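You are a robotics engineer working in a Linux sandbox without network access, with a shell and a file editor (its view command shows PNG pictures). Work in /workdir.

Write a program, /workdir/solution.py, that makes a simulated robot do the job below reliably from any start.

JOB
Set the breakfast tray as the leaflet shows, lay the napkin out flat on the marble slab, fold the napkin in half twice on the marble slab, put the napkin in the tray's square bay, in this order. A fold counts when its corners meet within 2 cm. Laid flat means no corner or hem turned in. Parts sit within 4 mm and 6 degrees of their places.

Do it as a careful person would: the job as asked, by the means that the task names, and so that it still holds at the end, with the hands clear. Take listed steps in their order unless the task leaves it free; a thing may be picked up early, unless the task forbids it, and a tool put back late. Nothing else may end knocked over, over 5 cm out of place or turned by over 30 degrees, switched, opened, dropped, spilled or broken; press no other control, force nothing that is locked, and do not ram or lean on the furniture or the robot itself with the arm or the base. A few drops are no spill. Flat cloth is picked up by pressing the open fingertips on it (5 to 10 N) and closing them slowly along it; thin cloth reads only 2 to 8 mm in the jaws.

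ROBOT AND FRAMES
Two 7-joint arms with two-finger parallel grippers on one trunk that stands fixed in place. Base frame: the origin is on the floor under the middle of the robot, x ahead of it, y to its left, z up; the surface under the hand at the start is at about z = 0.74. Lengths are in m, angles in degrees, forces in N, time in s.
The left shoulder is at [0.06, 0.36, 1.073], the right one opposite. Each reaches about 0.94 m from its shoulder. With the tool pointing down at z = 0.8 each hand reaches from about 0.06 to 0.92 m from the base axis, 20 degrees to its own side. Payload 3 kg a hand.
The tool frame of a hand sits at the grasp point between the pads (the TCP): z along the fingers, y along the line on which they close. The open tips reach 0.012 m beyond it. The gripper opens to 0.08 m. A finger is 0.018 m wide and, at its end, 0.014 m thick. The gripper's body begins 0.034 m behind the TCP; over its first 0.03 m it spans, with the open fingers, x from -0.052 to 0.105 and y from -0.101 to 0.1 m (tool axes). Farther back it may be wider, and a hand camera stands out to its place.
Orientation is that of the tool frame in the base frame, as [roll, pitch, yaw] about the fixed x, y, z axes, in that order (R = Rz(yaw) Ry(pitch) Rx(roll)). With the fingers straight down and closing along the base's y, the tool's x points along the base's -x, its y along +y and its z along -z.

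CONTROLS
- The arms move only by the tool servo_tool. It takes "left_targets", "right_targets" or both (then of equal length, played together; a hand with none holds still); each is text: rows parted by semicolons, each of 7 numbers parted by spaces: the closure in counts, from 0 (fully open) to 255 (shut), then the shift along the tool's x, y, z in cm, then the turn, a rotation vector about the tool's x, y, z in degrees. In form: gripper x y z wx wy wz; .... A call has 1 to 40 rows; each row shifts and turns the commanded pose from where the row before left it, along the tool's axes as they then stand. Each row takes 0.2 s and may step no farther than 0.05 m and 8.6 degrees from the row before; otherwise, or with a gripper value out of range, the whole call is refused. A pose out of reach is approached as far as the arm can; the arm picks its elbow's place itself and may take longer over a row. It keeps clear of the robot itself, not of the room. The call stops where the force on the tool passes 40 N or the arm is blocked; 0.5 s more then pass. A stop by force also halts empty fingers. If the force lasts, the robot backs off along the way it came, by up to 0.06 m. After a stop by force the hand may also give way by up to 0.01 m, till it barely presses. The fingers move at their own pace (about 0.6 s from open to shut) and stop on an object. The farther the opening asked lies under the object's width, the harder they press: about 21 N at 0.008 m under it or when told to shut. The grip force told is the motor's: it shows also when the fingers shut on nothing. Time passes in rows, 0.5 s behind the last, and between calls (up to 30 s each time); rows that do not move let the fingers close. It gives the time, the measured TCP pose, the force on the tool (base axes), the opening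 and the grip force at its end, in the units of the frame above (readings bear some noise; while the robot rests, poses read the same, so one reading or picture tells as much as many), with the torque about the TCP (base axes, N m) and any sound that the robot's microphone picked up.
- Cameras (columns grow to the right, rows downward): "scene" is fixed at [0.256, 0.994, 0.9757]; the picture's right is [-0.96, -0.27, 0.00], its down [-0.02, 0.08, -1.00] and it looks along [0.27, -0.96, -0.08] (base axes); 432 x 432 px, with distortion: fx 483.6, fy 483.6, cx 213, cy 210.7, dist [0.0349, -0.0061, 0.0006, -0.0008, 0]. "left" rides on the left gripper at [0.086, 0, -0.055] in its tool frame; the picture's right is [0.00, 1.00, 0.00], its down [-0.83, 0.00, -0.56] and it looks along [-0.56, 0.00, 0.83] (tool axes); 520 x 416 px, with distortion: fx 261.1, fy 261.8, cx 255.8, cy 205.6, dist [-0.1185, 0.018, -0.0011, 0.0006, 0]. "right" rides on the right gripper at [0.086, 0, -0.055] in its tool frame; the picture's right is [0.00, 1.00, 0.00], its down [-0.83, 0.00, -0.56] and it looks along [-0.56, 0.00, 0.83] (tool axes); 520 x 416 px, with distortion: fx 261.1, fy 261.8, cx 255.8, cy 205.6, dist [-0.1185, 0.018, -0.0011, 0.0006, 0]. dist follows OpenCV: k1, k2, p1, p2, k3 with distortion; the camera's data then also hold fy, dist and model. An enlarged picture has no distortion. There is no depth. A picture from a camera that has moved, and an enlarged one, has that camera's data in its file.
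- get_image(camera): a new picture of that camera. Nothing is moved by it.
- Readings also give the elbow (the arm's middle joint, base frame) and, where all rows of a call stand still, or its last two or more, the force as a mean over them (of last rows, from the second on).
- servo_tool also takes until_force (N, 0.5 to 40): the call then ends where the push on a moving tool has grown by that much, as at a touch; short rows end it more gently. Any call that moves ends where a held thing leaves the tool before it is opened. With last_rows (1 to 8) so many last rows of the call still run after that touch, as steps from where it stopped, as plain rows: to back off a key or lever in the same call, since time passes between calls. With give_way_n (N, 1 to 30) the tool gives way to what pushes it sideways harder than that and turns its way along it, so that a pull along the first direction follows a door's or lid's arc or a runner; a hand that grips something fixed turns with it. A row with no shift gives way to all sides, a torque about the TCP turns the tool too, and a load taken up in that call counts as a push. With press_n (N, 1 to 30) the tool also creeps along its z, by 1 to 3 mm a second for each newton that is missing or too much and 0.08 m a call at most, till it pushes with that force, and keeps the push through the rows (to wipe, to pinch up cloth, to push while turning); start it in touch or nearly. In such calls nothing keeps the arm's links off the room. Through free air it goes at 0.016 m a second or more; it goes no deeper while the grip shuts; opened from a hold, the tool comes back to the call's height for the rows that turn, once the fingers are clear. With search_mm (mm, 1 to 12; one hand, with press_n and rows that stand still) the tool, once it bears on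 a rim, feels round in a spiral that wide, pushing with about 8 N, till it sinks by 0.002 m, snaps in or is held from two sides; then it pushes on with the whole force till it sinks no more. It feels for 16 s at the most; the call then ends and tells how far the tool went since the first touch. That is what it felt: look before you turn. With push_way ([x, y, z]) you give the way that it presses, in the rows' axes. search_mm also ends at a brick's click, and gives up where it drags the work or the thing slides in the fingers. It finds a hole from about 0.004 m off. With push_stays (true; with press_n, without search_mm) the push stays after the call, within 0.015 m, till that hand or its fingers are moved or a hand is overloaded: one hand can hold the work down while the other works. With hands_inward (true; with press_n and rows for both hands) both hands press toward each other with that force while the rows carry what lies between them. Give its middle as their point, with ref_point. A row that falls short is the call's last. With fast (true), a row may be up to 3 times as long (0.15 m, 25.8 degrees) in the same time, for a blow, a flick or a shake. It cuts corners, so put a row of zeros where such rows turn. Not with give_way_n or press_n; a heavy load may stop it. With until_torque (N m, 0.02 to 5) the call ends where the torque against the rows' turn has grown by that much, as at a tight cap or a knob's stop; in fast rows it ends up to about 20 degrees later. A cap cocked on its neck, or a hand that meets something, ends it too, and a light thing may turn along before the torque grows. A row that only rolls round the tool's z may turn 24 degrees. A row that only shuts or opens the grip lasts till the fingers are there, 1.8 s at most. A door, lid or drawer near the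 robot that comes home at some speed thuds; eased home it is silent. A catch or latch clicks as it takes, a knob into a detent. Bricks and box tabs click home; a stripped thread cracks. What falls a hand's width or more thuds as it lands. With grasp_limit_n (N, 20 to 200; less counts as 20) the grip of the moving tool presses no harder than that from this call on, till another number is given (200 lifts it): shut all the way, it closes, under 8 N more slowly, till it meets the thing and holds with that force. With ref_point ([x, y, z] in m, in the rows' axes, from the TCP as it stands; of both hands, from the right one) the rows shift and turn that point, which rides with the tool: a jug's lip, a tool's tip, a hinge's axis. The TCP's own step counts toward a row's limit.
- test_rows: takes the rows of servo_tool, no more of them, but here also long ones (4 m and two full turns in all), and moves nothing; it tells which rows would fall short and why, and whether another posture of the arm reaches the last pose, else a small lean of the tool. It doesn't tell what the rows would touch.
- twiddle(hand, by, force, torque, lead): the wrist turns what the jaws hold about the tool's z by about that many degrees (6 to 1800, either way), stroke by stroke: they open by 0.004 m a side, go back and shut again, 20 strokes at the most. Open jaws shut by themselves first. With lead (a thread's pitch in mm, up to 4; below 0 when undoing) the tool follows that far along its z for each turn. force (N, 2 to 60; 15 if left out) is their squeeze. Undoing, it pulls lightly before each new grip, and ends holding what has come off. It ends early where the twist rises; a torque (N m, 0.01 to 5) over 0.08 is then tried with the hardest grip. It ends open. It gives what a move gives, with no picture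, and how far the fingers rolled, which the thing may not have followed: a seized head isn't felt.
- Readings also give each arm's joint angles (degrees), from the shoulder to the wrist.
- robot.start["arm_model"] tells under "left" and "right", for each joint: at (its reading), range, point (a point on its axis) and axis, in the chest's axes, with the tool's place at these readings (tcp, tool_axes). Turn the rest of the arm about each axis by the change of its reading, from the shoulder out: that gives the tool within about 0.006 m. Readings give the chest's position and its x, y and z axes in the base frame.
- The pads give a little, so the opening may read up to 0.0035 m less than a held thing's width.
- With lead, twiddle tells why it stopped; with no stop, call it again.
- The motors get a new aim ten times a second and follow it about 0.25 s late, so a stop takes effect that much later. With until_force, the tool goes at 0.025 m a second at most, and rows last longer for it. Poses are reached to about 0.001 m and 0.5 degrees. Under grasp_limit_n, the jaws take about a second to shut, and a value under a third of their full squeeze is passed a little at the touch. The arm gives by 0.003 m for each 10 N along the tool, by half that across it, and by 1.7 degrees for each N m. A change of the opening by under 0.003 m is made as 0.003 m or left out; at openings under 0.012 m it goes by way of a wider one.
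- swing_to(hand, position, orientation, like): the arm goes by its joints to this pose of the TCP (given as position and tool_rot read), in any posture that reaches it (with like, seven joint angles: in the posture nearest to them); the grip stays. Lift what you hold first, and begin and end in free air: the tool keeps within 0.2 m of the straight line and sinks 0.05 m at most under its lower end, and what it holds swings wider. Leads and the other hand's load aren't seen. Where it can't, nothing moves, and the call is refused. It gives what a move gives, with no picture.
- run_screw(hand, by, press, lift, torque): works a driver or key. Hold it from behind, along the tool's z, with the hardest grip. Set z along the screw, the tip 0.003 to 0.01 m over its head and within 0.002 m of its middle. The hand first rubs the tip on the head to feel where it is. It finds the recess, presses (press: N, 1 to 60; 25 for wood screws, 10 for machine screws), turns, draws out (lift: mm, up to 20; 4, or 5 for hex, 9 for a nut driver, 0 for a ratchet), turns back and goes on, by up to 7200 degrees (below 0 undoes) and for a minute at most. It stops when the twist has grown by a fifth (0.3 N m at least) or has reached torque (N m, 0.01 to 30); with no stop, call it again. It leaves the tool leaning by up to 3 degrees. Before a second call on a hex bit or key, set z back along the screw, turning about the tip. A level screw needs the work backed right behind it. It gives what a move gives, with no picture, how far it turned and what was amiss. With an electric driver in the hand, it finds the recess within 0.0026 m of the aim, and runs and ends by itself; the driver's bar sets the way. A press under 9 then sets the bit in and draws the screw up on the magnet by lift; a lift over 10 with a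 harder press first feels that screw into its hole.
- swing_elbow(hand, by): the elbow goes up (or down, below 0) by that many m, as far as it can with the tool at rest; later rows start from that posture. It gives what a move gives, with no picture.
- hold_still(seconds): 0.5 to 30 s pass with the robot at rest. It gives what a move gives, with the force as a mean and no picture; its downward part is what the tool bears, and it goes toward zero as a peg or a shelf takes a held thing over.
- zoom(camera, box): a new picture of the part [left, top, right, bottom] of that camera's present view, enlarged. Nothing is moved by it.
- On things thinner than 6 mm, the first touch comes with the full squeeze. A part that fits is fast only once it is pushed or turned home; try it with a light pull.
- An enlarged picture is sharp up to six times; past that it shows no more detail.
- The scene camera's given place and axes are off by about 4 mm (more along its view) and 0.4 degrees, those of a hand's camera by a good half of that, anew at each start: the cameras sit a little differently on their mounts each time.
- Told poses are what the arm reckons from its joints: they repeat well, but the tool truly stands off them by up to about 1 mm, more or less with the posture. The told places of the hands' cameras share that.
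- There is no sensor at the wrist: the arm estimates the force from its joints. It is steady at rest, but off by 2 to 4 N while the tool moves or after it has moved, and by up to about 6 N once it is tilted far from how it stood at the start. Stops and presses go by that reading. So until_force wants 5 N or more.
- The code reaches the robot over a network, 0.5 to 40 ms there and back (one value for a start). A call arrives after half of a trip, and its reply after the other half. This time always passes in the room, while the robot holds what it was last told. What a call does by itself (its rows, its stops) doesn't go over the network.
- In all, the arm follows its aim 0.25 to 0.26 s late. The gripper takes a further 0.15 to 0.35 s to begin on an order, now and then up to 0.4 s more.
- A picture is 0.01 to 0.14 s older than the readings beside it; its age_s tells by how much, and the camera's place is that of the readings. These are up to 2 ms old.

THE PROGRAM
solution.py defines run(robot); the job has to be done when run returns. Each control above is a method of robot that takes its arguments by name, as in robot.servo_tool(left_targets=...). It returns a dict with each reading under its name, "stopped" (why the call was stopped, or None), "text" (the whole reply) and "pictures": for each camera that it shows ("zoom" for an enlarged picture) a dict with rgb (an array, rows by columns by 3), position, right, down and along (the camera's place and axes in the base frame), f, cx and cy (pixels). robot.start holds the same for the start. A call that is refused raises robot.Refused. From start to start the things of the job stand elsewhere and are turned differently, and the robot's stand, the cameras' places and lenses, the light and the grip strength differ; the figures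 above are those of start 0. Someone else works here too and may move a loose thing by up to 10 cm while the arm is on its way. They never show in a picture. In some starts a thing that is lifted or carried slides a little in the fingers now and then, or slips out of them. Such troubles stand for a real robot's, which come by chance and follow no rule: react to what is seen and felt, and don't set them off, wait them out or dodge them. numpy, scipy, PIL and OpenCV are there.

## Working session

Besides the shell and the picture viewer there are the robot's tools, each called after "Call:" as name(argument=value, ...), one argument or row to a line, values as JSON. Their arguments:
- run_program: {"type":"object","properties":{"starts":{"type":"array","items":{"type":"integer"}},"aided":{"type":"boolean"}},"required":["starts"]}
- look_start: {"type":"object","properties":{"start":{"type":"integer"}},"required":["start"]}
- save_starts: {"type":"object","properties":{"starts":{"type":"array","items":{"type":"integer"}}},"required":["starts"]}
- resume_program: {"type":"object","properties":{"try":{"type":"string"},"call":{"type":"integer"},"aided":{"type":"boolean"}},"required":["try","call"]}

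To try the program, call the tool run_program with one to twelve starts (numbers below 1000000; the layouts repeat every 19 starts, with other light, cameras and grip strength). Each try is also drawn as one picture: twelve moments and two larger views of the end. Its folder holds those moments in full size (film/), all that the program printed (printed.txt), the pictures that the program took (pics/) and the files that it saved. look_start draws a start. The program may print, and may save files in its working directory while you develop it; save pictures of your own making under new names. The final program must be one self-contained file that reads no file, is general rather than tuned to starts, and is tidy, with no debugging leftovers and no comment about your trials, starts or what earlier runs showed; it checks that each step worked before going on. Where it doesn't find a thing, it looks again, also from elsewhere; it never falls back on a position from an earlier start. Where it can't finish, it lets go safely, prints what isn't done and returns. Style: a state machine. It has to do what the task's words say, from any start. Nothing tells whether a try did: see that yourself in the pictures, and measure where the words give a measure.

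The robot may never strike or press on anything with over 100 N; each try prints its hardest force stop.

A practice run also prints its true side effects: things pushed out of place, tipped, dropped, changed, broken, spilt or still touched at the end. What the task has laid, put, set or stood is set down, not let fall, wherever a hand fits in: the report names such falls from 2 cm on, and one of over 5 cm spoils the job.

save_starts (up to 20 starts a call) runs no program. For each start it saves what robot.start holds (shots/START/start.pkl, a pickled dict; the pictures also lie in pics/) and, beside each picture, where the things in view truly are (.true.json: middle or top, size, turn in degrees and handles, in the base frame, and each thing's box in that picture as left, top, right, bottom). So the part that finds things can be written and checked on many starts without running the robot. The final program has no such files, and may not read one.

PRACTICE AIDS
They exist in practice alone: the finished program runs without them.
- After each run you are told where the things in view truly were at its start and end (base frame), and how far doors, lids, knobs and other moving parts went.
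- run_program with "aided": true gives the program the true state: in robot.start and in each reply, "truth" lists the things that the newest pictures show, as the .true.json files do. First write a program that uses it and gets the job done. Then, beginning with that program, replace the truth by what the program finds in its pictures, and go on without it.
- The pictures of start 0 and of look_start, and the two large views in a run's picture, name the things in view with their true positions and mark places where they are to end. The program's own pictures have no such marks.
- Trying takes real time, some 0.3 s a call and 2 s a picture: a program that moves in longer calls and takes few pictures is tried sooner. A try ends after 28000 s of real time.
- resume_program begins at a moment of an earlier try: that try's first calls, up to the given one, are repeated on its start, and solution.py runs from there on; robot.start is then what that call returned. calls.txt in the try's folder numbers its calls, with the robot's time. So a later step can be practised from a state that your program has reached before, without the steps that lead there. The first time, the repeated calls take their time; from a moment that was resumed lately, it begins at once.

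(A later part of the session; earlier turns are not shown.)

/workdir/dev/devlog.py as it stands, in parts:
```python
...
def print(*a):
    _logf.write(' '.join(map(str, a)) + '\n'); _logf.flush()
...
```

Call:
run_program(
  starts=[190,191,192,193,194,199,200,201,202,203,207,208],
  aided=true,
)

```text
start 190: the program ran to its end; ended at 1000 s after 569 calls; force stops 0; side effects: none; picture: runs/042_start190/film.png
truly, at the start (base frame, m): blue coffee beaker middle [0.46, 0.215, 0.773], turned 96.0 degrees; small honey pot middle [0.704, 0.304, 0.766], turned 170.0 degrees; yellow egg cup middle [0.799, 0.211, 0.763], turned -121.0 degrees; boiled egg middle [0.585, 0.213, 0.767], turned -59.0 degrees; salt shaker middle [0.571, 0.343, 0.769], turned -16.0 degrees; pepper shaker middle [0.379, 0.354, 0.769], turned -150.0 degrees; green butter pot middle [0.323, 0.207, 0.754], turned -157.0 degrees; napkin middle [0.409, -0.063, 0.755], its own corners [[0.443, -0.031, 0.741], [0.498, -0.092, 0.759], [0.437, -0.183, 0.741], [0.303, 0.031, 0.743]], 33% lying open; marble slab top [0.495, -0.06, 0.74], turned 90.0 degrees; tray's square bay top [0.421, -0.406, 0.747], turned -90.0 degrees; wooden egg rest middle [0.46, 0.32, 0.749], turned -90.0 degrees; breakfast leaflet middle [0.738, -0.061, 0.873], turned -94.0 degrees; red feeder roof middle [0.525, 0.5, 0.78], turned 0.0 degrees; fat ball middle [0.355, 0.45, 0.781], turned -90.0 degrees; breakfast tray middle [0.488, -0.406, 0.756], turned -90.0 degrees; fat ball middle [0.355, 0.53, 0.781], turned -90.0 degrees
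truly, at the end (base frame, m): blue coffee beaker middle [0.636, -0.486, 0.78], turned -35.0 degrees; small honey pot middle [0.625, -0.341, 0.773], turned 99.0 degrees; yellow egg cup middle [0.616, -0.414, 0.77], turned -120.0 degrees; boiled egg middle [0.616, -0.414, 0.802], turned -69.0 degrees; salt shaker middle [0.555, -0.349, 0.776], turned -57.0 degrees; pepper shaker middle [0.566, -0.488, 0.776], turned 140.0 degrees; green butter pot middle [0.555, -0.42, 0.761], turned 138.0 degrees; napkin middle [0.418, -0.069, 0.75], its own corners [[0.437, -0.278, 0.741], [0.488, -0.031, 0.741], [0.425, 0.139, 0.749], [0.417, -0.077, 0.741]], 42% lying open; marble slab top [0.495, -0.06, 0.74], turned 90.0 degrees; tray's square bay top [0.428, -0.428, 0.747], turned -86.0 degrees; fat ball middle [0.355, 0.53, 0.781], turned -90.0 degrees; fat ball middle [0.355, 0.61, 0.781], turned -90.0 degrees; level float middle [0.44, -0.605, 0.785], turned -90.0 degrees; slotted plant pot middle [0.355, -0.61, 0.771], turned -90.0 degrees; fat ball middle [0.355, 0.45, 0.781], turned -90.0 degrees; red feeder roof middle [0.525, 0.5, 0.78], turned 0.0 degrees

start 191: the program ran to its end; ended at 963 s after 597 calls; force stops 0; side effects: none; picture: runs/042_start191/film.png
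truly, at the start (base frame, m): blue coffee beaker middle [0.672, 0.2, 0.773], turned -5.0 degrees; small honey pot middle [0.672, 0.307, 0.766], turned 75.0 degrees; yellow egg cup middle [0.588, 0.185, 0.763], turned -89.0 degrees; boiled egg middle [0.45, 0.362, 0.767], turned 161.0 degrees; salt shaker middle [0.512, 0.217, 0.769], turned 134.0 degrees; pepper shaker middle [0.744, 0.307, 0.769], turned 138.0 degrees; green butter pot middle [0.451, 0.226, 0.754], turned -135.0 degrees; napkin middle [0.537, -0.094, 0.753], its own corners [[0.565, -0.07, 0.74], [0.629, -0.139, 0.75], [0.541, -0.24, 0.741], [0.404, -0.033, 0.742]], 35% lying open; marble slab top [0.595, -0.06, 0.74], turned 90.0 degrees; tray's square bay top [0.521, -0.406, 0.747], turned -90.0 degrees; wooden egg rest middle [0.56, 0.32, 0.749], turned -90.0 degrees; breakfast tray middle [0.588, -0.406, 0.756], turned -90.0 degrees; fat ball middle [0.455, 0.45, 0.781], turned -90.0 degrees; breakfast leaflet middle [0.821, -0.058, 0.873], turned -88.0 degrees; red feeder roof middle [0.625, 0.5, 0.78], turned 0.0 degrees; fat ball middle [0.455, 0.53, 0.781], turned -90.0 degrees
truly, at the end (base frame, m): blue coffee beaker middle [0.725, -0.478, 0.78], turned -80.0 degrees; small honey pot middle [0.726, -0.334, 0.773], turned 105.0 degrees; yellow egg cup middle [0.71, -0.406, 0.77], turned -105.0 degrees; boiled egg middle [0.71, -0.406, 0.802], turned 101.0 degrees; salt shaker middle [0.655, -0.337, 0.776], turned 44.0 degrees; pepper shaker middle [0.654, -0.477, 0.776], turned -12.0 degrees; green butter pot middle [0.651, -0.405, 0.761], turned -149.0 degrees; napkin middle [0.519, -0.4, 0.75], its own corners [[0.45, -0.32, 0.759], [0.445, -0.321, 0.752], [0.441, -0.323, 0.753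], [0.447, -0.318, 0.757]], 26% lying open; marble slab top [0.595, -0.06, 0.74], turned 90.0 degrees; tray's square bay top [0.521, -0.406, 0.747], turned -90.0 degrees; breakfast tray middle [0.588, -0.406, 0.756], turned -90.0 degrees; cork stopper middle [0.615, -0.603, 0.765], turned -90.0 degrees; clear sight tube middle [0.685, -0.605, 0.774], turned -90.0 degrees; level float middle [0.54, -0.605, 0.785], turned -90.0 degrees; fat ball middle [0.455, 0.53, 0.781], turned -90.0 degrees; fat ball middle [0.455, 0.61, 0.781], turned -90.0 degrees

start 192: the program ran to its end; ended at 789 s after 472 calls; force stops 0; side effects: none; picture: runs/042_start192/film.png
truly, at the start (base frame, m): blue coffee beaker middle [0.672, 0.186, 0.773], turned 3.0 degrees; small honey pot middle [0.627, 0.346, 0.766], turned 31.0 degrees; yellow egg cup middle [0.807, 0.224, 0.763], turned 154.0 degrees; boiled egg middle [0.515, 0.178, 0.767], turned 150.0 degrees; salt shaker middle [0.61, 0.202, 0.769], turned -177.0 degrees; pepper shaker middle [0.435, 0.189, 0.769], turned -88.0 degrees; green butter pot middle [0.377, 0.278, 0.754], turned 22.0 degrees; napkin middle [0.513, -0.109, 0.757], its own corners [[0.552, -0.064, 0.741], [0.596, -0.12, 0.759], [0.563, -0.176, 0.749], [0.392, -0.033, 0.741]], 31% lying open; marble slab top [0.545, -0.06, 0.74], turned 90.0 degrees; tray's square bay top [0.471, -0.406, 0.747], turned -90.0 degrees; breakfast tray middle [0.538, -0.406, 0.756], turned -90.0 degrees; wooden egg rest middle [0.51, 0.32, 0.749], turned -90.0 degrees; fat ball middle [0.405, 0.45, 0.781], turned -90.0 degrees; breakfast leaflet middle [0.826, -0.055, 0.873], turned -89.0 degrees; red feeder roof middle [0.575, 0.5, 0.78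], turned 0.0 degrees; fat ball middle [0.405, 0.53, 0.781], turned -90.0 degrees
truly, at the end (base frame, m): blue coffee beaker middle [0.689, -0.485, 0.78], turned -52.0 degrees; small honey pot middle [0.675, -0.342, 0.773], turned 98.0 degrees; yellow egg cup middle [0.667, -0.414, 0.77], turned 129.0 degrees; boiled egg middle [0.667, -0.414, 0.802], turned 140.0 degrees; salt shaker middle [0.61, 0.202, 0.769], turned -177.0 degrees; pepper shaker middle [0.435, 0.189, 0.769], turned -88.0 degrees; green butter pot middle [0.422, 0.243, 0.757], turned 84.0 degrees; napkin middle [0.587, -0.095, 0.744], its own corners [[0.705, 0.08, 0.757], [0.669, -0.216, 0.765], [0.508, -0.292, 0.741], [0.404, 0.004, 0.741]], 76% lying open; marble slab top [0.545, -0.06, 0.74], turned 90.0 degrees; tray's square bay top [0.478, -0.43, 0.747], turned -85.0 degrees; slotted plant pot middle [0.405, -0.61, 0.771], turned -90.0 degrees; fat ball middle [0.405, 0.45, 0.781], turned -90.0 degrees; level float middle [0.49, -0.605, 0.785], turned -90.0 degrees; slotted plant pot middle [0.405, -0.693, 0.771], turned -90.0 degrees; cork stopper middle [0.565, -0.603, 0.765], turned -90.0 degrees; red feeder roof middle [0.575, 0.5, 0.78], turned 0.0 degrees

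start 193: the program ran to its end; ended at 1014 s after 616 calls; force stops 0; side effects: none; picture: runs/042_start193/film.png
truly, at the start (base frame, m): blue coffee beaker middle [0.788, 0.339, 0.773], turned 45.0 degrees; small honey pot middle [0.689, 0.232, 0.766], turned 94.0 degrees; yellow egg cup middle [0.587, 0.296, 0.763], turned -83.0 degrees; boiled egg middle [0.428, 0.276, 0.767], turned 45.0 degrees; salt shaker middle [0.414, 0.415, 0.769], turned 1.0 degrees; pepper shaker middle [0.497, 0.419, 0.769], turned -18.0 degrees; green butter pot middle [0.529, 0.227, 0.754], turned 25.0 degrees; napkin middle [0.565, 0.051, 0.757], its own corners [[0.599, 0.079, 0.74], [0.652, 0.034, 0.771], [0.554, -0.026, 0.741], [0.473, 0.147, 0.742]], 33% lying open; marble slab top [0.595, -0.01, 0.74], turned 90.0 degrees; tray's square bay top [0.521, -0.356, 0.747], turned -90.0 degrees; wooden egg rest middle [0.56, 0.37, 0.749], turned -90.0 degrees; fat ball middle [0.455, 0.5, 0.781], turned -90.0 degrees; breakfast tray middle [0.588, -0.356, 0.756], turned -90.0 degrees; red feeder roof middle [0.625, 0.55, 0.78], turned 0.0 degrees; fat ball middle [0.455, 0.58, 0.781], turned -90.0 degrees; breakfast leaflet middle [0.854, -0.005, 0.873], turned -91.0 degrees
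truly, at the end (base frame, m): blue coffee beaker middle [0.739, -0.433, 0.78], turned -131.0 degrees; small honey pot middle [0.726, -0.29, 0.773], turned 113.0 degrees; yellow egg cup middle [0.717, -0.362, 0.77], turned -123.0 degrees; boiled egg middle [0.717, -0.362, 0.802], turned 5.0 degrees; salt shaker middle [0.656, -0.297, 0.776], turned -39.0 degrees; pepper shaker middle [0.668, -0.436, 0.776], turned -28.0 degrees; green butter pot middle [0.657, -0.367, 0.761], turned 75.0 degrees; napkin middle [0.625, -0.022, 0.75], its own corners [[0.706, 0.172, 0.746], [0.557, -0.009, 0.741], [0.672, -0.201, 0.758], [0.613, -0.031, 0.741]], 45% lying open; marble slab top [0.595, -0.01, 0.74], turned 90.0 degrees; tray's square bay top [0.529, -0.378, 0.747], turned -85.0 degrees; fat ball middle [0.455, 0.58, 0.781], turned -90.0 degrees; fat ball middle [0.455, 0.5, 0.781], turned -90.0 degrees; slotted plant pot middle [0.455, -0.56, 0.771], turned -90.0 degrees; slotted plant pot middle [0.455, -0.643, 0.771], turned -90.0 degrees; fat ball middle [0.455, 0.66, 0.781], turned -90.0 degrees; level float middle [0.54, -0.555, 0.785], turned -90.0 degrees

start 194: the program ran to its end; ended at 892 s after 517 calls; force stops 0; side effects: none; picture: runs/042_start194/film.png
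truly, at the start (base frame, m): blue coffee beaker middle [0.742, 0.414, 0.773], turned -73.0 degrees; small honey pot middle [0.644, 0.435, 0.766], turned 94.0 degrees; yellow egg cup middle [0.421, 0.345, 0.763], turned 30.0 degrees; boiled egg middle [0.739, 0.501, 0.767], turned 53.0 degrees; salt shaker middle [0.387, 0.495, 0.769], turned -3.0 degrees; pepper shaker middle [0.602, 0.37, 0.769], turned 33.0 degrees; green butter pot middle [0.365, 0.44, 0.754], turned 70.0 degrees; napkin middle [0.522, 0.062, 0.757], its own corners [[0.542, 0.096, 0.741], [0.621, 0.05, 0.767], [0.554, -0.043, 0.741], [0.385, 0.116, 0.741]], 37% lying open; marble slab top [0.545, 0.09, 0.74], turned 90.0 degrees; tray's square bay top [0.471, -0.256, 0.747], turned -90.0 degrees; breakfast leaflet middle [0.787, 0.093, 0.873], turned -92.0 degrees; wooden egg rest middle [0.51, 0.47, 0.749], turned -90.0 degrees; breakfast tray middle [0.538, -0.256, 0.756], turned -90.0 degrees; fat ball middle [0.405, 0.6, 0.781], turned -90.0 degrees; red feeder roof middle [0.575, 0.65, 0.78], turned 0.0 degrees; fat ball middle [0.405, 0.68, 0.781], turned -90.0 degrees
truly, at the end (base frame, m): blue coffee beaker middle [0.688, -0.336, 0.78], turned 142.0 degrees; small honey pot middle [0.676, -0.192, 0.773], turned 39.0 degrees; yellow egg cup middle [0.667, -0.266, 0.77], turned 5.0 degrees; boiled egg middle [0.667, -0.265, 0.802], turned -122.0 degrees; salt shaker middle [0.605, -0.201, 0.776], turned -44.0 degrees; pepper shaker middle [0.616, -0.34, 0.776], turned -38.0 degrees; green butter pot middle [0.606, -0.269, 0.761], turned 47.0 degrees; napkin middle [0.469, 0.077, 0.75], its own corners [[0.577, 0.154, 0.745], [0.485, -0.113, 0.744], [0.486, 0.078, 0.741], [0.479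, 0.257, 0.743]], 55% lying open; marble slab top [0.545, 0.09, 0.74], turned 90.0 degrees; tray's square bay top [0.477, -0.28, 0.747], turned -86.0 degrees; fat ball middle [0.405, 0.6, 0.781], turned -90.0 degrees; slotted plant pot middle [0.405, -0.543, 0.771], turned -90.0 degrees; slotted plant pot middle [0.405, -0.626, 0.771], turned -90.0 degrees; slotted plant pot middle [0.405, -0.46, 0.771], turned -90.0 degrees; fat ball middle [0.405, 0.68, 0.781], turned -90.0 degrees; parsley seedling middle [0.405, -0.703, 0.787], turned -90.0 degrees

start 199: the program ran to its end; ended at 947 s after 586 calls; force stops 0; side effects: none; picture: runs/042_start199/film.png
truly, at the start (base frame, m): blue coffee beaker middle [0.734, 0.238, 0.773], turned 49.0 degrees; small honey pot middle [0.581, 0.313, 0.766], turned -177.0 degrees; yellow egg cup middle [0.604, 0.179, 0.763], turned 91.0 degrees; boiled egg middle [0.411, 0.304, 0.767], turned 22.0 degrees; salt shaker middle [0.406, 0.202, 0.769], turned -167.0 degrees; green butter pot middle [0.339, 0.187, 0.754], turned -107.0 degrees; napkin middle [0.444, -0.107, 0.754], its own corners [[0.47, -0.066, 0.741], [0.533, -0.131, 0.742], [0.438, -0.238, 0.741], [0.295, -0.041, 0.741]], 40% lying open; marble slab top [0.495, -0.06, 0.74], turned 90.0 degrees; tray's square bay top [0.421, -0.406, 0.747], turned -90.0 degrees; wooden egg rest middle [0.46, 0.32, 0.749], turned -90.0 degrees; breakfast leaflet middle [0.764, -0.063, 0.873], turned -86.0 degrees; breakfast tray middle [0.488, -0.406, 0.756], turned -90.0 degrees
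truly, at the end (base frame, m): blue coffee beaker middle [0.627, -0.478, 0.78], turned -26.0 degrees; small honey pot middle [0.625, -0.333, 0.773], turned -127.0 degrees; yellow egg cup middle [0.61, -0.406, 0.77], turned 76.0 degrees; boiled egg middle [0.61, -0.406, 0.802], turned -1.0 degrees; salt shaker middle [0.555, -0.336, 0.776], turned 103.0 degrees; pepper shaker middle [0.556, -0.475, 0.776], turned -69.0 degrees; green butter pot middle [0.55, -0.406, 0.761], turned -152.0 degrees; napkin middle [0.502, -0.02, 0.743], its own corners [[0.59, 0.057, 0.741], [0.575, 0.054, 0.743], [0.578, 0.052, 0.743], [0.581, 0.055, 0.744]], 27% lying open; marble slab top [0.495, -0.06, 0.74], turned 90.0 degrees; tray's square bay top [0.421, -0.406, 0.747], turned -90.0 degrees; fat ball middle [0.355, 0.53, 0.781], turned -90.0 degrees; level float middle [0.44, -0.605, 0.785], turned -90.0 degrees; fat ball middle [0.355, 0.61, 0.781], turned -90.0 degrees; slotted plant pot middle [0.355, -0.61, 0.771], turned -90.0 degrees; cork stopper middle [0.515, -0.603, 0.765], turned -90.0 degrees; red feeder roof middle [0.525, 0.5, 0.78], turned 0.0 degrees

start 200: the program ran to its end; ended at 971 s after 556 calls; force stops 0; side effects: none; picture: runs/042_start200/film.png
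truly, at the start (base frame, m): blue coffee beaker middle [0.683, 0.288, 0.773], turned -123.0 degrees; small honey pot middle [0.837, 0.403, 0.766], turned -150.0 degrees; yellow egg cup middle [0.565, 0.287, 0.763], turned -112.0 degrees; boiled egg middle [0.578, 0.421, 0.772], turned -108.0 degrees; salt shaker middle [0.663, 0.413, 0.769], turned 47.0 degrees; pepper shaker middle [0.763, 0.352, 0.769], turned 172.0 degrees; green butter pot middle [0.411, 0.303, 0.754], turned -161.0 degrees; napkin middle [0.606, 0.014, 0.755], its own corners [[0.626, 0.041, 0.741], [0.688, -0.016, 0.741], [0.604, -0.111, 0.741], [0.472, 0.086, 0.741]], 37% lying open; marble slab top [0.595, 0.04, 0.74], turned 90.0 degrees; tray's square bay top [0.521, -0.306, 0.747], turned -90.0 degrees; breakfast tray middle [0.588, -0.306, 0.756], turned -90.0 degrees; wooden egg rest middle [0.578, 0.421, 0.749], turned -108.0 degrees; fat ball middle [0.455, 0.55, 0.781], turned -90.0 degrees; level float middle [0.54, -0.505, 0.785], turned -90.0 degrees; slotted plant pot middle [0.455, -0.51, 0.771], turned -90.0 degrees; cork stopper middle [0.615, -0.503, 0.765], turned -90.0 degrees
truly, at the end (base frame, m): small honey pot middle [0.725, -0.236, 0.773], turned 124.0 degrees; yellow egg cup middle [0.712, -0.307, 0.77], turned -156.0 degrees; boiled egg middle [0.712, -0.307, 0.802], turned -138.0 degrees; salt shaker middle [0.663, 0.413, 0.769], turned 47.0 degrees; pepper shaker middle [0.763, 0.352, 0.769], turned 172.0 degrees; green butter pot middle [0.411, 0.303, 0.754], turned -161.0 degrees; napkin middle [0.527, 0.049, 0.759], its own corners [[0.606, 0.064, 0.744], [0.474, -0.141, 0.747], [0.568, 0.049, 0.741], [0.532, 0.233, 0.749]], 38% lying open; marble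 slab top [0.595, 0.04, 0.74], turned 90.0 degrees; tray's square bay top [0.522, -0.31, 0.747], turned -89.0 degrees; fat ball middle [0.455, 0.55, 0.781], turned -90.0 degrees; slotted plant pot middle [0.455, -0.593, 0.771], turned -90.0 degrees; fat ball middle [0.455, 0.63, 0.781], turned -90.0 degrees; slotted plant pot middle [0.455, -0.51, 0.771], turned -90.0 degrees; slotted plant pot middle [0.455, -0.676, 0.771], turned -90.0 degrees; level float middle [0.54, -0.505, 0.785], turned -90.0 degrees; parsley seedling middle [0.455, -0.753, 0.787], turned -90.0 degrees

start 201: the program ran to its end; ended at 636 s after 424 calls; force stops 0; side effects: napkin is still touched; picture: runs/042_start201/film.png
truly, at the start (base frame, m): blue coffee beaker middle [0.659, 0.195, 0.773], turned -113.0 degrees; small honey pot middle [0.793, 0.238, 0.766], turned 173.0 degrees; yellow egg cup middle [0.545, 0.133, 0.763], turned 20.0 degrees; boiled egg middle [0.455, 0.139, 0.767], turned -95.0 degrees; salt shaker middle [0.344, 0.288, 0.769], turned -51.0 degrees; pepper shaker middle [0.437, 0.24, 0.769], turned -164.0 degrees; green butter pot middle [0.372, 0.205, 0.754], turned -31.0 degrees; napkin middle [0.489, -0.18, 0.757], its own corners [[0.507, -0.141, 0.741], [0.588, -0.185, 0.768], [0.512, -0.279, 0.741], [0.342, -0.117, 0.741]], 36% lying open; marble slab top [0.545, -0.11, 0.74], turned 90.0 degrees; tray's square bay top [0.471, -0.456, 0.747], turned -90.0 degrees; breakfast tray middle [0.538, -0.456, 0.756], turned -90.0 degrees; wooden egg rest middle [0.51, 0.27, 0.749], turned -90.0 degrees; red feeder roof middle [0.575, 0.45, 0.78], turned 0.0 degrees; fat ball middle [0.405, 0.4, 0.781], turned -90.0 degrees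; breakfast leaflet middle [0.834, -0.031, 0.873], turned -91.0 degrees; fat ball middle [0.405, 0.48, 0.781], turned -90.0 degrees
truly, at the end (base frame, m): blue coffee beaker middle [0.676, -0.528, 0.78], turned 174.0 degrees; small honey pot middle [0.675, -0.383, 0.773], turned -157.0 degrees; yellow egg cup middle [0.659, -0.457, 0.77], turned -25.0 degrees; boiled egg middle [0.659, -0.457, 0.802], turned -154.0 degrees; salt shaker middle [0.604, -0.385, 0.776], turned -160.0 degrees; pepper shaker middle [0.604, -0.526, 0.776], turned 121.0 degrees; green butter pot middle [0.6, -0.457, 0.761], turned 78.0 degrees; napkin middle [0.436, 0.487, 0.864], its own corners [[0.302, 0.49, 0.789], [0.467, 0.335, 0.741], [0.402, 0.484, 0.815], [0.428, 0.56, 1.06]], 28% lying open; marble slab top [0.545, -0.11, 0.74], turned 90.0 degrees; tray's square bay top [0.471, -0.456, 0.747], turned -90.0 degrees; slotted plant pot middle [0.405, -0.66, 0.771], turned -90.0 degrees; short roof peg middle [0.4, 0.647, 0.767], turned -90.0 degrees; short roof peg middle [0.445, 0.647, 0.767], turned -90.0 degrees; level float middle [0.49, -0.655, 0.785], turned -90.0 degrees; fat ball middle [0.405, 0.4, 0.781], turned -90.0 degrees; slotted plant pot middle [0.405, -0.743, 0.771], turned -90.0 degrees

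start 202: the program ran to its end; ended at 1100 s after 654 calls; force stops 0; side effects: none; picture: runs/042_start202/film.png
truly, at the start (base frame, m): blue coffee beaker middle [0.719, 0.211, 0.773], turned -146.0 degrees; small honey pot middle [0.83, 0.221, 0.766], turned 34.0 degrees; yellow egg cup middle [0.75, 0.333, 0.763], turned -42.0 degrees; boiled egg middle [0.627, 0.196, 0.767], turned -132.0 degrees; salt shaker middle [0.554, 0.193, 0.769], turned -176.0 degrees; pepper shaker middle [0.527, 0.251, 0.769], turned -90.0 degrees; green butter pot middle [0.442, 0.302, 0.754], turned 92.0 degrees; napkin middle [0.588, -0.06, 0.755], its own corners [[0.611, -0.02, 0.741], [0.678, -0.07, 0.741], [0.615, -0.14, 0.741], [0.462, 0.007, 0.741]], 36% lying open; marble slab top [0.645, -0.06, 0.74], turned 90.0 degrees; tray's square bay top [0.571, -0.406, 0.747], turned -90.0 degrees; breakfast tray middle [0.638, -0.406, 0.756], turned -90.0 degrees; wooden egg rest middle [0.61, 0.32, 0.749], turned -90.0 degrees; fat ball middle [0.505, 0.45, 0.781], turned -90.0 degrees; red feeder roof middle [0.675, 0.5, 0.78], turned 0.0 degrees; breakfast leaflet middle [0.917, -0.061, 0.873], turned -94.0 degrees; fat ball middle [0.505, 0.53, 0.781], turned -90.0 degrees
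truly, at the end (base frame, m): blue coffee beaker middle [0.777, -0.479, 0.78], turned 64.0 degrees; small honey pot middle [0.776, -0.335, 0.773], turned 34.0 degrees; yellow egg cup middle [0.761, -0.404, 0.77], turned 153.0 degrees; boiled egg middle [0.761, -0.404, 0.802], turned -147.0 degrees; salt shaker middle [0.706, -0.336, 0.776], turned 93.0 degrees; pepper shaker middle [0.705, -0.475, 0.776], turned -150.0 degrees; green butter pot middle [0.699, -0.405, 0.761], turned 40.0 degrees; napkin middle [0.58, -0.171, 0.757], its own corners [[0.559, -0.209, 0.744], [0.534, -0.107, 0.741], [0.609, -0.161, 0.744], [0.56, -0.312, 0.76]], 24% lying open; marble slab top [0.645, -0.06, 0.74], turned 90.0 degrees; tray's square bay top [0.571, -0.406, 0.747], turned -90.0 degrees; slotted plant pot middle [0.505, -0.61, 0.771], turned -90.0 degrees; slotted plant pot middle [0.505, -0.693, 0.771], turned -90.0 degrees; level float middle [0.59, -0.605, 0.785], turned -90.0 degrees; slotted plant pot middle [0.505, -0.776, 0.771], turned -90.0 degrees; cork stopper middle [0.665, -0.603, 0.765], turned -90.0 degrees; red feeder roof middle [0.675, 0.5, 0.78], turned 0.0 degrees

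start 203: the program ran to its end; ended at 1502 s after 833 calls; force stops 1, the hardest at 54 N; side effects: none; picture: runs/042_start203/film.png
truly, at the start (base frame, m): blue coffee beaker middle [0.455, 0.23, 0.773], turned 37.0 degrees; small honey pot middle [0.634, 0.225, 0.766], turned 140.0 degrees; yellow egg cup middle [0.715, 0.355, 0.763], turned -48.0 degrees; boiled egg middle [0.717, 0.281, 0.767], turned -85.0 degrees; salt shaker middle [0.364, 0.322, 0.769], turned -137.0 degrees; pepper shaker middle [0.538, 0.195, 0.769], turned -79.0 degrees; green butter pot middle [0.547, 0.247, 0.754], turned -87.0 degrees; napkin middle [0.476, -0.088, 0.756], its own corners [[0.509, -0.056, 0.741], [0.575, -0.097, 0.741], [0.463, -0.225, 0.741], [0.383, 0.0, 0.741]], 35% lying open; marble slab top [0.545, -0.06, 0.74], turned 90.0 degrees; tray's square bay top [0.471, -0.406, 0.747], turned -90.0 degrees; wooden egg rest middle [0.51, 0.32, 0.749], turned -90.0 degrees; breakfast tray middle [0.538, -0.406, 0.756], turned -90.0 degrees; red feeder roof middle [0.575, 0.5, 0.78], turned 0.0 degrees; fat ball middle [0.405, 0.45, 0.781], turned -90.0 degrees; breakfast leaflet middle [0.811, -0.051, 0.873], turned -90.0 degrees; fat ball middle [0.405, 0.53, 0.781], turned -90.0 degrees
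truly, at the end (base frame, m): blue coffee beaker middle [0.691, -0.485, 0.78], turned -77.0 degrees; small honey pot middle [0.677, -0.342, 0.773], turned 160.0 degrees; yellow egg cup middle [0.669, -0.416, 0.77], turned 153.0 degrees; boiled egg middle [0.669, -0.416, 0.802], turned -139.0 degrees; salt shaker middle [0.607, -0.35, 0.776], turned 138.0 degrees; pepper shaker middle [0.62, -0.49, 0.776], turned -119.0 degrees; green butter pot middle [0.609, -0.42, 0.761], turned 24.0 degrees; napkin middle [0.463, -0.05, 0.752], its own corners [[0.496, -0.102, 0.744], [0.442, -0.185, 0.747], [0.537, -0.132, 0.755], [0.474, 0.149, 0.751]], 33% lying open; marble slab top [0.545, -0.06, 0.74], turned 90.0 degrees; tray's square bay top [0.48, -0.434, 0.747], turned -84.0 degrees; fat ball middle [0.405, 0.53, 0.781], turned -90.0 degrees; fat ball middle [0.405, 0.61, 0.781], turned -90.0 degrees; slotted plant pot middle [0.405, -0.61, 0.771], turned -90.0 degrees; fat ball middle [0.405, 0.45, 0.781], turned -90.0 degrees; level float middle [0.49, -0.605, 0.785], turned -90.0 degrees; slotted plant pot middle [0.405, -0.693, 0.771], turned -90.0 degrees

start 207: the program ran to its end; ended at 752 s after 409 calls; force stops 0; side effects: none; picture: runs/042_start207/film.png
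truly, at the start (base frame, m): blue coffee beaker middle [0.843, 0.279, 0.773], turned 122.0 degrees; small honey pot middle [0.499, 0.259, 0.766], turned -169.0 degrees; yellow egg cup middle [0.472, 0.397, 0.763], turned 13.0 degrees; boiled egg middle [0.417, 0.307, 0.767], turned -101.0 degrees; salt shaker middle [0.711, 0.322, 0.769], turned 44.0 degrees; pepper shaker middle [0.677, 0.232, 0.769], turned -154.0 degrees; green butter pot middle [0.438, 0.235, 0.754], turned -13.0 degrees; napkin middle [0.575, 0.016, 0.756], its own corners [[0.622, 0.049, 0.741], [0.648, -0.031, 0.758], [0.57, -0.116, 0.741], [0.498, 0.133, 0.741]], 34% lying open; marble slab top [0.595, -0.01, 0.74], turned 90.0 degrees; tray's square bay top [0.521, -0.356, 0.747], turned -90.0 degrees; wooden egg rest middle [0.56, 0.37, 0.749], turned -90.0 degrees; fat ball middle [0.455, 0.5, 0.781], turned -90.0 degrees; breakfast leaflet middle [0.858, 0.004, 0.873], turned -82.0 degrees; breakfast tray middle [0.588, -0.356, 0.756], turned -90.0 degrees; fat ball middle [0.455, 0.58, 0.781], turned -90.0 degrees; red feeder roof middle [0.625, 0.55, 0.78], turned 0.0 degrees
truly, at the end (base frame, m): blue coffee beaker middle [0.843, 0.279, 0.773], turned 122.0 degrees; small honey pot middle [0.499, 0.259, 0.766], turned -169.0 degrees; yellow egg cup middle [0.714, -0.37, 0.77], turned 0.0 degrees; boiled egg middle [0.49, 0.362, 0.761], turned -41.0 degrees; salt shaker middle [0.711, 0.322, 0.769], turned 44.0 degrees; pepper shaker middle [0.678, 0.232, 0.769], turned -155.0 degrees; green butter pot middle [0.438, 0.235, 0.754], turned -13.0 degrees; napkin middle [0.534, 0.1, 0.749], its own corners [[0.552, -0.059, 0.742], [0.524, 0.041, 0.741], [0.575, 0.17, 0.747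], [0.542, 0.229, 0.749]], 33% lying open; marble slab top [0.595, -0.01, 0.74], turned 90.0 degrees; tray's square bay top [0.525, -0.379, 0.747], turned -87.0 degrees; fat ball middle [0.455, 0.58, 0.781], turned -90.0 degrees; slotted plant pot middle [0.455, -0.56, 0.771], turned -90.0 degrees; fat ball middle [0.455, 0.5, 0.781], turned -90.0 degrees; slotted plant pot middle [0.455, -0.643, 0.771], turned -90.0 degrees; fat ball middle [0.455, 0.66, 0.781], turned -90.0 degrees; level float middle [0.54, -0.555, 0.785], turned -90.0 degrees

start 208: the program ran to its end; ended at 983 s after 572 calls; force stops 0; side effects: none; picture: runs/042_start208/film.png
truly, at the start (base frame, m): blue coffee beaker middle [0.81, 0.336, 0.773], turned -60.0 degrees; small honey pot middle [0.698, 0.419, 0.766], turned 13.0 degrees; yellow egg cup middle [0.609, 0.336, 0.763], turned -156.0 degrees; boiled egg middle [0.48, 0.309, 0.767], turned -82.0 degrees; salt shaker middle [0.486, 0.374, 0.769], turned -62.0 degrees; pepper shaker middle [0.541, 0.292, 0.769], turned -85.0 degrees; green butter pot middle [0.466, 0.456, 0.754], turned -93.0 degrees; napkin middle [0.575, 0.027, 0.756], its own corners [[0.606, 0.074, 0.741], [0.681, 0.019, 0.746], [0.603, -0.067, 0.741], [0.444, 0.108, 0.742]], 35% lying open; marble slab top [0.595, 0.04, 0.74], turned 90.0 degrees; tray's square bay top [0.521, -0.306, 0.747], turned -90.0 degrees; wooden egg rest middle [0.56, 0.42, 0.749], turned -90.0 degrees; breakfast tray middle [0.588, -0.306, 0.756], turned -90.0 degrees; fat ball middle [0.455, 0.55, 0.781], turned -90.0 degrees; red feeder roof middle [0.625, 0.6, 0.78], turned 0.0 degrees; breakfast leaflet middle [0.83, 0.056, 0.873], turned -94.0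 degrees; level float middle [0.54, -0.505, 0.785], turned -90.0 degrees
truly, at the end (base frame, m): blue coffee beaker middle [0.741, -0.382, 0.78], turned 169.0 degrees; small honey pot middle [0.727, -0.241, 0.773], turned 78.0 degrees; yellow egg cup middle [0.718, -0.313, 0.77], turned 120.0 degrees; boiled egg middle [0.718, -0.313, 0.802], turned -166.0 degrees; salt shaker middle [0.656, -0.248, 0.776], turned -177.0 degrees; pepper shaker middle [0.668, -0.388, 0.776], turned -155.0 degrees; green butter pot middle [0.658, -0.318, 0.761], turned 137.0 degrees; napkin middle [0.534, -0.006, 0.75], its own corners [[0.518, 0.094, 0.755], [0.531, -0.169, 0.744], [0.555, -0.002, 0.741], [0.506, 0.167, 0.741]], 36% lying open; marble slab top [0.595, 0.04, 0.74], turned 90.0 degrees; tray's square bay top [0.529, -0.33, 0.747], turned -85.0 degrees; fat ball middle [0.455, 0.55, 0.781], turned -90.0 degrees; slotted plant pot middle [0.455, -0.593, 0.771], turned -90.0 degrees; fat ball middle [0.455, 0.63, 0.781], turned -90.0 degrees; slotted plant pot middle [0.455, -0.51, 0.771], turned -90.0 degrees; slotted plant pot middle [0.455, -0.676, 0.771], turned -90.0 degrees; level float middle [0.54, -0.505, 0.785], turned -90.0 degrees
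```

```bash
cd /workdir; cat > dev/sm.py <<'E'
import sys,glob,re
for d in sorted(glob.glob('/workdir/runs/%s*'%sys.argv[1])):
    L=open(d+'/log.txt').read().split('\n'); out=[]
    for l in L:
        if l.startswith('PAIRS'):
            w=l.split(); t=w[1]
            if t[-1] in '0': out.append(t)
            else: out.append('%s[%s]'%(t,' '.join(w[2:4]) if t[-1]=='1' else w[7]))
        elif re.match('Trouble|CRASH|SKIP|HARD|SHORT|Gave|The tray',l): out.append('<'+re.sub('Trouble while [^:]*: ','',l)[:70]+'>')
        elif l.startswith('  inset'): out.append(l.strip())
    print(d.split('/')[-1],' '.join(out).replace('FOLD_','').replace('_STRIP','').replace('SMOOTH','SM'))
E
python3 dev/sm.py 042
```

```text
042_start190 <a corner of the napkin was not caught.> FREE_NAPKIN0 SPREAD0 SPREAD0 <no second corner of the napkin shows.> FREE_NAPKIN0 SPREAD0 SPREAD0 SPREAD0 <the left hand cannot get at the napkin.> FREE_NAPKIN0 <a corner of the napkin was not caught.> FREE_NAPKIN0 <a corner of the napkin was not caught.> FREE_NAPKIN0 <a corner of the napkin was not caught.> FREE_NAPKIN0 <a corner of the napkin was not caught.> FREE_NAPKIN0 <Gave up laying the napkin flat. Not done: lay the napkin flat and fold>
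042_start191 <SHORT right [-0.0002  0.0008  0.0187 -0.3954 -1.3139  0.5417] [  0.552> <a corner of the napkin was not caught.> FREE_NAPKIN0 SPREAD0 SM0 SPREAD0 SM0 ONCE1[6/5 7/7] SM1[8/7 8/8] TURN1[7/7 8/7] TWICE2[18/17] SM2[15/13] LINE_UP2[14/13] inset 0.004 pinched[14/13] STOW2[11/9] <The tray is set, and the napkin lies folded in its bay.>
042_start192 <the right hand was stopped on its way (stopped in row 6 (right hand): > <the butter pot is nowhere to be seen.> <SKIP butter pot> <no second corner of the napkin shows.> FREE_NAPKIN0 <a corner of the napkin was not caught.> FREE_NAPKIN0 SPREAD0 SPREAD0 <the right hand cannot get at the napkin.> FREE_NAPKIN0 <the right hand cannot get at the napkin.> FREE_NAPKIN0 <the right hand cannot get at the napkin.> FREE_NAPKIN0 <the right hand cannot get at the napkin.> FREE_NAPKIN0 <the right hand cannot get at the napkin.> FREE_NAPKIN0 <the right hand cannot get at the napkin.> FREE_NAPKIN0 <the right hand cannot get at the napkin.> FREE_NAPKIN0 <the right hand cannot get at the napkin.> FREE_NAPKIN0 <Gave up laying the napkin flat. Not done: seat the butter pot, seat th>
042_start193 <the left hand has no way on with the pepper shaker.> <no second corner of the napkin shows.> FREE_NAPKIN0 <no second corner of the napkin shows.> FREE_NAPKIN0 <a corner of the napkin was not caught.> FREE_NAPKIN0 <a corner of the napkin was not caught.> FREE_NAPKIN0 SPREAD0 SPREAD0 <a corner of the napkin was not caught.> FREE_NAPKIN0 <a corner of the napkin was not caught.> FREE_NAPKIN0 <a corner of the napkin was not caught.> FREE_NAPKIN0 <a corner of the napkin was not caught.> FREE_NAPKIN0 <a corner of the napkin was not caught.> FREE_NAPKIN0 <a corner of the napkin was not caught.> FREE_NAPKIN0 <Gave up laying the napkin flat. Not done: lay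 the napkin flat and fold>
042_start194 <a corner of the napkin was not caught.> FREE_NAPKIN0 <the napkin was not carried (stopped in row 6 (left hand): the held thi> FREE_NAPKIN0 <the right hand cannot get at the napkin.> FREE_NAPKIN0 <the right hand cannot get at the napkin.> FREE_NAPKIN0 <the right hand cannot get at the napkin.> FREE_NAPKIN0 <the right hand cannot get at the napkin.> FREE_NAPKIN0 <the right hand cannot get at the napkin.> FREE_NAPKIN0 <the right hand cannot get at the napkin.> FREE_NAPKIN0 <the right hand cannot get at the napkin.> FREE_NAPKIN0 <the right hand cannot get at the napkin.> FREE_NAPKIN0 <the right hand cannot get at the napkin.> FREE_NAPKIN0 <the right hand cannot get at the napkin.> FREE_NAPKIN0 <Gave up laying the napkin flat. Not done: lay the napkin flat and fold>
042_start199 <SHORT left [ 0.0011  0.0201 -0.003   1.8027  1.9045  0.0921] [ 0.6069 > SPREAD0 SM0 ONCE1[1/1 12/10] SM1[3/2 11/9] TURN1[3/2 11/9] TWICE2[19/19] SM2[15/15] <SHORT right [-0.0015 -0.0003  0.0253  0.2952  0.0773  0.2098] [  0.504> <something is in the way of the fingers.> FREE_NAPKIN2[15/15] <SHORT right [ 0.0013 -0.0013  0.0146  0.6609  0.4378  0.6988] [  0.505> <something is in the way of the fingers.> FREE_NAPKIN2[15/15] <SHORT right [ 0.0012 -0.0012  0.0252  0.3025  0.2231  0.3467] [  0.505> <something is in the way of the fingers.> FREE_NAPKIN2[15/15] <SHORT right [ 0.0018 -0.0015  0.0254  0.1791  0.1463  0.1364] [  0.504> <something is in the way of the fingers.> FREE_NAPKIN2[15/15] <SHORT right [ 0.0006 -0.0006  0.0256  0.2528  0.1367 -0.146 ] [  0.504> <something is in the way of the fingers.> FREE_NAPKIN2[15/15] <SHORT right [ 0.0021 -0.0004  0.0225  0.2674  0.2144  0.0636] [  0.504> <something is in the way of the fingers.> FREE_NAPKIN2[15/15] <SHORT right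 [ 0.0007 -0.0014  0.0235  0.341  -0.128   0.4285] [  0.504> <something is in the way of the fingers.> FREE_NAPKIN2[15/15] <SHORT right [ 0.0016 -0.0006  0.0224  0.085   0.2827 -0.0084] [  0.505> <something is in the way of the fingers.> FREE_NAPKIN2[15/15] <Gave up bringing the napkin to the tray. Not done: put it in the bay.>
042_start200 <the right hand was stopped on its way (stopped in row 7 (right hand): > <the beaker is nowhere to be seen.> <SKIP beaker> <a corner of the napkin was not caught.> FREE_NAPKIN0 <no second corner of the napkin shows.> FREE_NAPKIN0 <no second corner of the napkin shows.> FREE_NAPKIN0 <a corner of the napkin was not caught.> FREE_NAPKIN0 <a corner of the napkin was not caught.> FREE_NAPKIN0 <a corner of the napkin was not caught.> FREE_NAPKIN0 <a corner of the napkin was not caught.> FREE_NAPKIN0 <a corner of the napkin was not caught.> FREE_NAPKIN0 <a corner of the napkin was not caught.> FREE_NAPKIN0 <a corner of the napkin was not caught.> FREE_NAPKIN0 <a corner of the napkin was not caught.> FREE_NAPKIN0 <a corner of the napkin was not caught.> FREE_NAPKIN0 <Gave up laying the napkin flat. Not done: seat the beaker, seat the bu>
042_start201 <the pepper shaker is nowhere to be seen.> <SHORT left [-0.0012 -0.3319  0.3784 -3.2    -0.2     0.2236] [  0.482 > <the napkin was not carried (fell short).> <SHORT left [ 0.0013 -0.3382  0.3643 -0.0999 -0.0002 -0.1414] [  0.482 > <the napkin was not carried (fell short).> <SHORT left [ 0.0012 -0.339   0.3632 -0.2001 -0.1414  0.0005] [  0.482 > <the napkin was not carried (fell short).> <SHORT left [ 0.0018 -0.3393  0.3617 -0.1999  0.0005  0.1414] [  0.482 > <the napkin was not carried (fell short).> <SHORT left [ 0.0012 -0.3389  0.3627  0.3     0.1422 -0.1407] [  0.482 > <the napkin was not carried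 (fell short).> <SHORT left [ 0.0017 -0.339   0.3641  0.2998 -0.2125  0.0696] [  0.482 > <the napkin was not carried (fell short).> <SHORT left [ 0.0024 -0.3392  0.3613 -0.2999 -0.0007 -0.1414] [  0.482 > <the napkin was not carried (fell short).> <SHORT left [ 0.0014 -0.3393  0.3625 -0.3     0.0703 -0.0711] [  0.482 > <the napkin was not carried (fell short).> <SHORT left [ 0.0014 -0.3386  0.3633  0.2002 -0.0715  0.2119] [  0.482 > <the napkin was not carried (fell short).> <SHORT left [ 0.0024 -0.3397  0.3616  0.2001  0.0005 -0.1414] [  0.482 > <the napkin was not carried (fell short).> <SHORT left [ 0.0025 -0.3387  0.3621  0.2     0.071  -0.0705] [  0.482 > <the napkin was not carried (fell short).> <SHORT left [ 0.0024 -0.3393  0.3634 -0.2998 -0.0718 -0.2118] [  0.482 > <the napkin was not carried (fell short).> <SHORT left [ 0.0012 -0.3391  0.362  -0.2997 -0.1399  0.2836] [  0.482 > <the napkin was not carried (fell short).> <SHORT left [ 0.0011 -0.3388  0.3626  0.2    -0.      0.    ] [  0.482 > <the napkin was not carried (fell short).> <SHORT left [ 0.0018 -0.3394  0.3634  0.1    -0.1412 -0.1417] [  0.482 > <the napkin was not carried (fell short).> <SHORT left [ 0.0019 -0.3391  0.3619  0.2     0.     -0.    ] [  0.482 > <the napkin was not carried (fell short).> <SHORT left [ 0.0019 -0.3387  0.3629 -0.4     0.0712  0.0702] [  0.482 > <the napkin was not carried (fell short).> <SHORT left [ 0.001  -0.3385  0.3646  0.2    -0.2114 -0.2129] [  0.482 > <Gave up letting go of the napkin. Not done: lay the napkin flat and fo>
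042_start202 SPREAD0 <there is no room to smooth the napkin's corner.> FREE_NAPKIN0 ONCE1[5/3 15/9] SM1[4/3 14/6] TURN1[4/3 13/6] TWICE2[26/25] SM2[30/29] LINE_UP2[28/28] inset 0.0 <the folded napkin was not caught.> FREE_NAPKIN2[29/29] SPREAD0 <SHORT left [ -0.0008  -0.3118   0.3572 -13.5999   0.0333   0.1375] [  > <the napkin was not carried (fell short).> FREE_NAPKIN0 <a corner of the napkin was not caught.> FREE_NAPKIN0 <a corner of the napkin was not caught.> FREE_NAPKIN0 <a corner of the napkin was not caught.> FREE_NAPKIN0 <a corner of the napkin was not caught.> FREE_NAPKIN0 <a corner of the napkin was not caught.> FREE_NAPKIN0 <a corner of the napkin was not caught.> FREE_NAPKIN0 <a corner of the napkin was not caught.> FREE_NAPKIN0 <a corner of the napkin was not caught.> FREE_NAPKIN0 <a corner of the napkin was not caught.> FREE_NAPKIN0 <Gave up laying the napkin flat. Not done: lay the napkin flat and fold>
042_start203 <no second corner of the napkin shows.> FREE_NAPKIN0 <the right hand was stopped on its way (stopped in row 18 (right hand):> <SHORT left [ 0.0005  0.0119 -0.0109 -1.1006 -0.5737 -0.4133] [  0.4818> <the napkin was not carried (fell short).> FREE_NAPKIN0 <a corner of the napkin was not caught.> FREE_NAPKIN0 <a corner of the napkin was not caught.> FREE_NAPKIN0 <the left hand cannot get at the napkin.> FREE_NAPKIN0 <no second corner of the napkin shows.> FREE_NAPKIN0 SPREAD0 SPREAD0 SM0 ONCE1[25/18 36/33] SM1[14/10 32/32] TURN1[13/8 29/29] <SHORT left [ 0.0047  0.0175 -0.0048  0.8959  1.0658 -0.0366] [  0.6063> TWICE2[44/42] SM2[51/51] <no second corner of the napkin shows.> FREE_NAPKIN0 SPREAD0 <no second corner of the napkin shows.> FREE_NAPKIN0 <a corner of the napkin was not caught.> FREE_NAPKIN0 <Gave up laying the napkin flat. Not done: lay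 the napkin flat and fold>
042_start207 <the egg is not where it was.> <the egg is nowhere to be seen.> <SKIP egg> <no second corner of the napkin shows.> FREE_NAPKIN0 SPREAD0 <the left hand cannot get at the napkin.> FREE_NAPKIN0 <no second corner of the napkin shows.> FREE_NAPKIN0 <a corner of the napkin was not caught.> FREE_NAPKIN0 <a corner of the napkin was not caught.> FREE_NAPKIN0 <a corner of the napkin was not caught.> FREE_NAPKIN0 <a corner of the napkin was not caught.> FREE_NAPKIN0 <a corner of the napkin was not caught.> FREE_NAPKIN0 <a corner of the napkin was not caught.> FREE_NAPKIN0 <a corner of the napkin was not caught.> FREE_NAPKIN0 <a corner of the napkin was not caught.> FREE_NAPKIN0 <Gave up laying the napkin flat. Not done: seat the egg, seat the honey>
042_start208 <no second corner of the napkin shows.> FREE_NAPKIN0 <SHORT left [-0.0017  0.0175  0.0398  2.6622  0.4478  0.2013] [  0.4518> <the left hand was stopped on its way (fell short).> FREE_NAPKIN0 <a corner of the napkin was not caught.> FREE_NAPKIN0 <a corner of the napkin was not caught.> FREE_NAPKIN0 <a corner of the napkin was not caught.> FREE_NAPKIN0 <a corner of the napkin was not caught.> FREE_NAPKIN0 <a corner of the napkin was not caught.> FREE_NAPKIN0 <a corner of the napkin was not caught.> FREE_NAPKIN0 <a corner of the napkin was not caught.> FREE_NAPKIN0 <a corner of the napkin was not caught.> FREE_NAPKIN0 <a corner of the napkin was not caught.> FREE_NAPKIN0 <a corner of the napkin was not caught.> FREE_NAPKIN0 <Gave up laying the napkin flat. Not done: lay the napkin flat and fold>
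```

```bash
cd /workdir && for s in 192 200 207; do echo "--- $s"; grep -v "joints\|survey\|^==" runs/042_start$s/log.txt | grep -m1 -B9 -A3 "^Trouble" | cut -c1-260; done; echo; grep -A12 -m1 "^Trouble" runs/042_start207/log.txt | grep survey | cut -c1-100;  grep "survey egg" runs/042_start207/log.txt | head; grep "survey pepper" runs/042_start201/log.txt; grep -m1 -B7 "^Trouble" runs/042_start193/log.txt | cut -c1-200
```

```text
--- 192
  in hand beaker [-1.2  1.2  0. ] 0.7 0.7
  tray [ 0.5377 -0.4064  0.253 ] 0.88 1.0
  lower [ 0.4389 -0.0284  0.1057  0.0679 -0.1988  0.1986] [-0.7  1.1  4. ] None
  confirm beaker [1.2 0.4 0. ] 0.86
butter pot
  plan right butter pot -1.2 [ 0.3757  0.2779  0.769  90.     12.     -0.    ] [  0.6005  -0.4061   0.776    0.      -0.     -12.    ] False
  hover butter pot [0.3771 0.2772 0.74  ] [ 1.35 -0.65  0.  ] 0.81
  down butter pot [-0.75  0.65  0.  ] 0.83
  grip 0.0333 23.9
Trouble while seating a part: the right hand was stopped on its way (stopped in row 6 (right hand): the held thing left the tool; the commanded pose is now the measured one).
  tray [ 0.5375 -0.4053  0.027 ] 0.76 1.0
  tray [ 0.5375 -0.4051 -0.1383] 0.89 1.0
  confirm egg cup [-1.05  1.2   0.  ] 0.51
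--- 200
  hover beaker [0.6836 0.2888 0.74  ] [0. 0. 0.] 0.82
  down beaker [0.   0.25 0.  ] 0.8
  grip 0.0533 28.5
  in hand beaker [-1.8  1.8  0. ] 0.66 0.65
  lower [0.3351 0.2201 0.1019 0.3    0.2891 0.0802] [0.5 0.9 0.3] stopped in row 7 (left hand): the force on the tool changed by as much as was asked; the commanded pose now lies on the row's line, as far along as the tool got
  plan right beaker -0.69 [ 0.4452 -0.1212  0.792  45.     -0.      0.    ] [  0.7272  -0.3796   0.799  -30.      -0.       0.    ] False
  hover beaker [ 0.4448 -0.1206  0.74  ] [-0.4   0.55  0.  ] 0.78
  down beaker [-0.55  0.15  0.  ] 0.75
  grip 0.0522 27.9
Trouble while seating a part: the right hand was stopped on its way (stopped in row 7 (right hand): the held thing left the tool; the commanded pose is now the measured one).
  tray [ 0.5887 -0.3095  0.8585] 0.79 1.0
  tray [ 0.5887 -0.3098  0.7833] 0.89 1.0
  confirm egg cup [0.15 2.   0.  ] 0.51
--- 207
  down egg cup [ 0.35 -0.15  0.  ] 0.9
  grip 0.0481 20.1
  in hand egg cup [0.6 0.  0. ] 0.82 0.82
  tray [ 0.5869 -0.3558 -0.2615] 0.88 1.0
  lower [ 0.1075  0.224   0.1009 -0.1     0.0003  0.0001] [-0.2 -0.2  0.7] stopped in row 8 (right hand): the force on the tool changed by as much as was asked; the commanded pose now lies on the row's line, as far along as the tool got
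  confirm egg cup [0.4 0.4 0. ] 0.88
egg
  plan right egg -0.87 [  0.4166   0.3076   0.772  105.      -0.      -0.    ] [ 0.7097 -0.3563  0.807  30.     -0.      0.    ] False
  hover egg [0.405  0.3072 0.74  ] [-11.6   -0.45   0.  ] 0.31
Trouble while seating a part: the egg is not where it was.
  tray [ 0.5877 -0.3558 -0.3235] 0.75 1.0
  tray [ 0.5875 -0.3556 -0.2334] 0.87 1.0
  confirm egg cup [ 0.25 -0.15  0.  ] 0.83

  survey honey pot [0.4984 0.2592 0.74  ] 0.55
  survey beaker [0.8424 0.2784 0.74  ] 0.52
  survey pepper shaker [0.6772 0.2317 0.74  ] 0.48
  survey salt shaker [0.7103 0.3215 0.74  ] 0.46
  survey butter pot [0.4375 0.2357 0.74  ] 0.4
  survey egg cup [0.4725 0.3975 0.74  ] 0.55
  survey egg [0.4166 0.3076 0.74  ] 0.43
  survey egg rest [0.56   0.3701 0.74  ] 0.37
  survey egg rest [0.5603 0.3701 0.74  ] 0.39
  survey egg [0.4851 0.3585 0.74  ] 0.13
  survey egg rest [0.56   0.3699 0.74  ] 0.41
  survey egg [0.4923 0.3648 0.74  ] 0.15
  survey egg rest [0.56   0.3701 0.74  ] 0.39
  survey egg [ 0.4193 -0.4303  0.747 ] 0.08
  survey egg rest [0.5599 0.3699 0.74  ] 0.37
  survey pepper shaker [0.9141 0.188  0.74  ] 0.04
  survey pepper shaker [0.4369 0.2398 0.74  ] 0.18
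  survey pepper shaker [0.4363 0.2398 0.74  ] 0.17
  survey pepper shaker [0.4382 0.239  0.74  ] 0.25
== SET_PART 379.4
pepper shaker
  joints right [-34.0, -23.6, 4.6, 143.4, 2.2, 60.4, -30.6]
  plan left pepper shaker -0.69 [  0.497    0.4208   0.784  -90.      -0.       0.    ] [  0.5048  -0.1494   0.784  -75.      -0.       0.    ] False
  hover pepper shaker [0.4978 0.4206 0.74  ] [ 0.8  -0.15  0.  ] 0.76
  down pepper shaker [ 0.45 -2.95  0.  ] 0.79
  grip 0.0289 44.3
Trouble while seating a part: the left hand has no way on with the pepper shaker.
```

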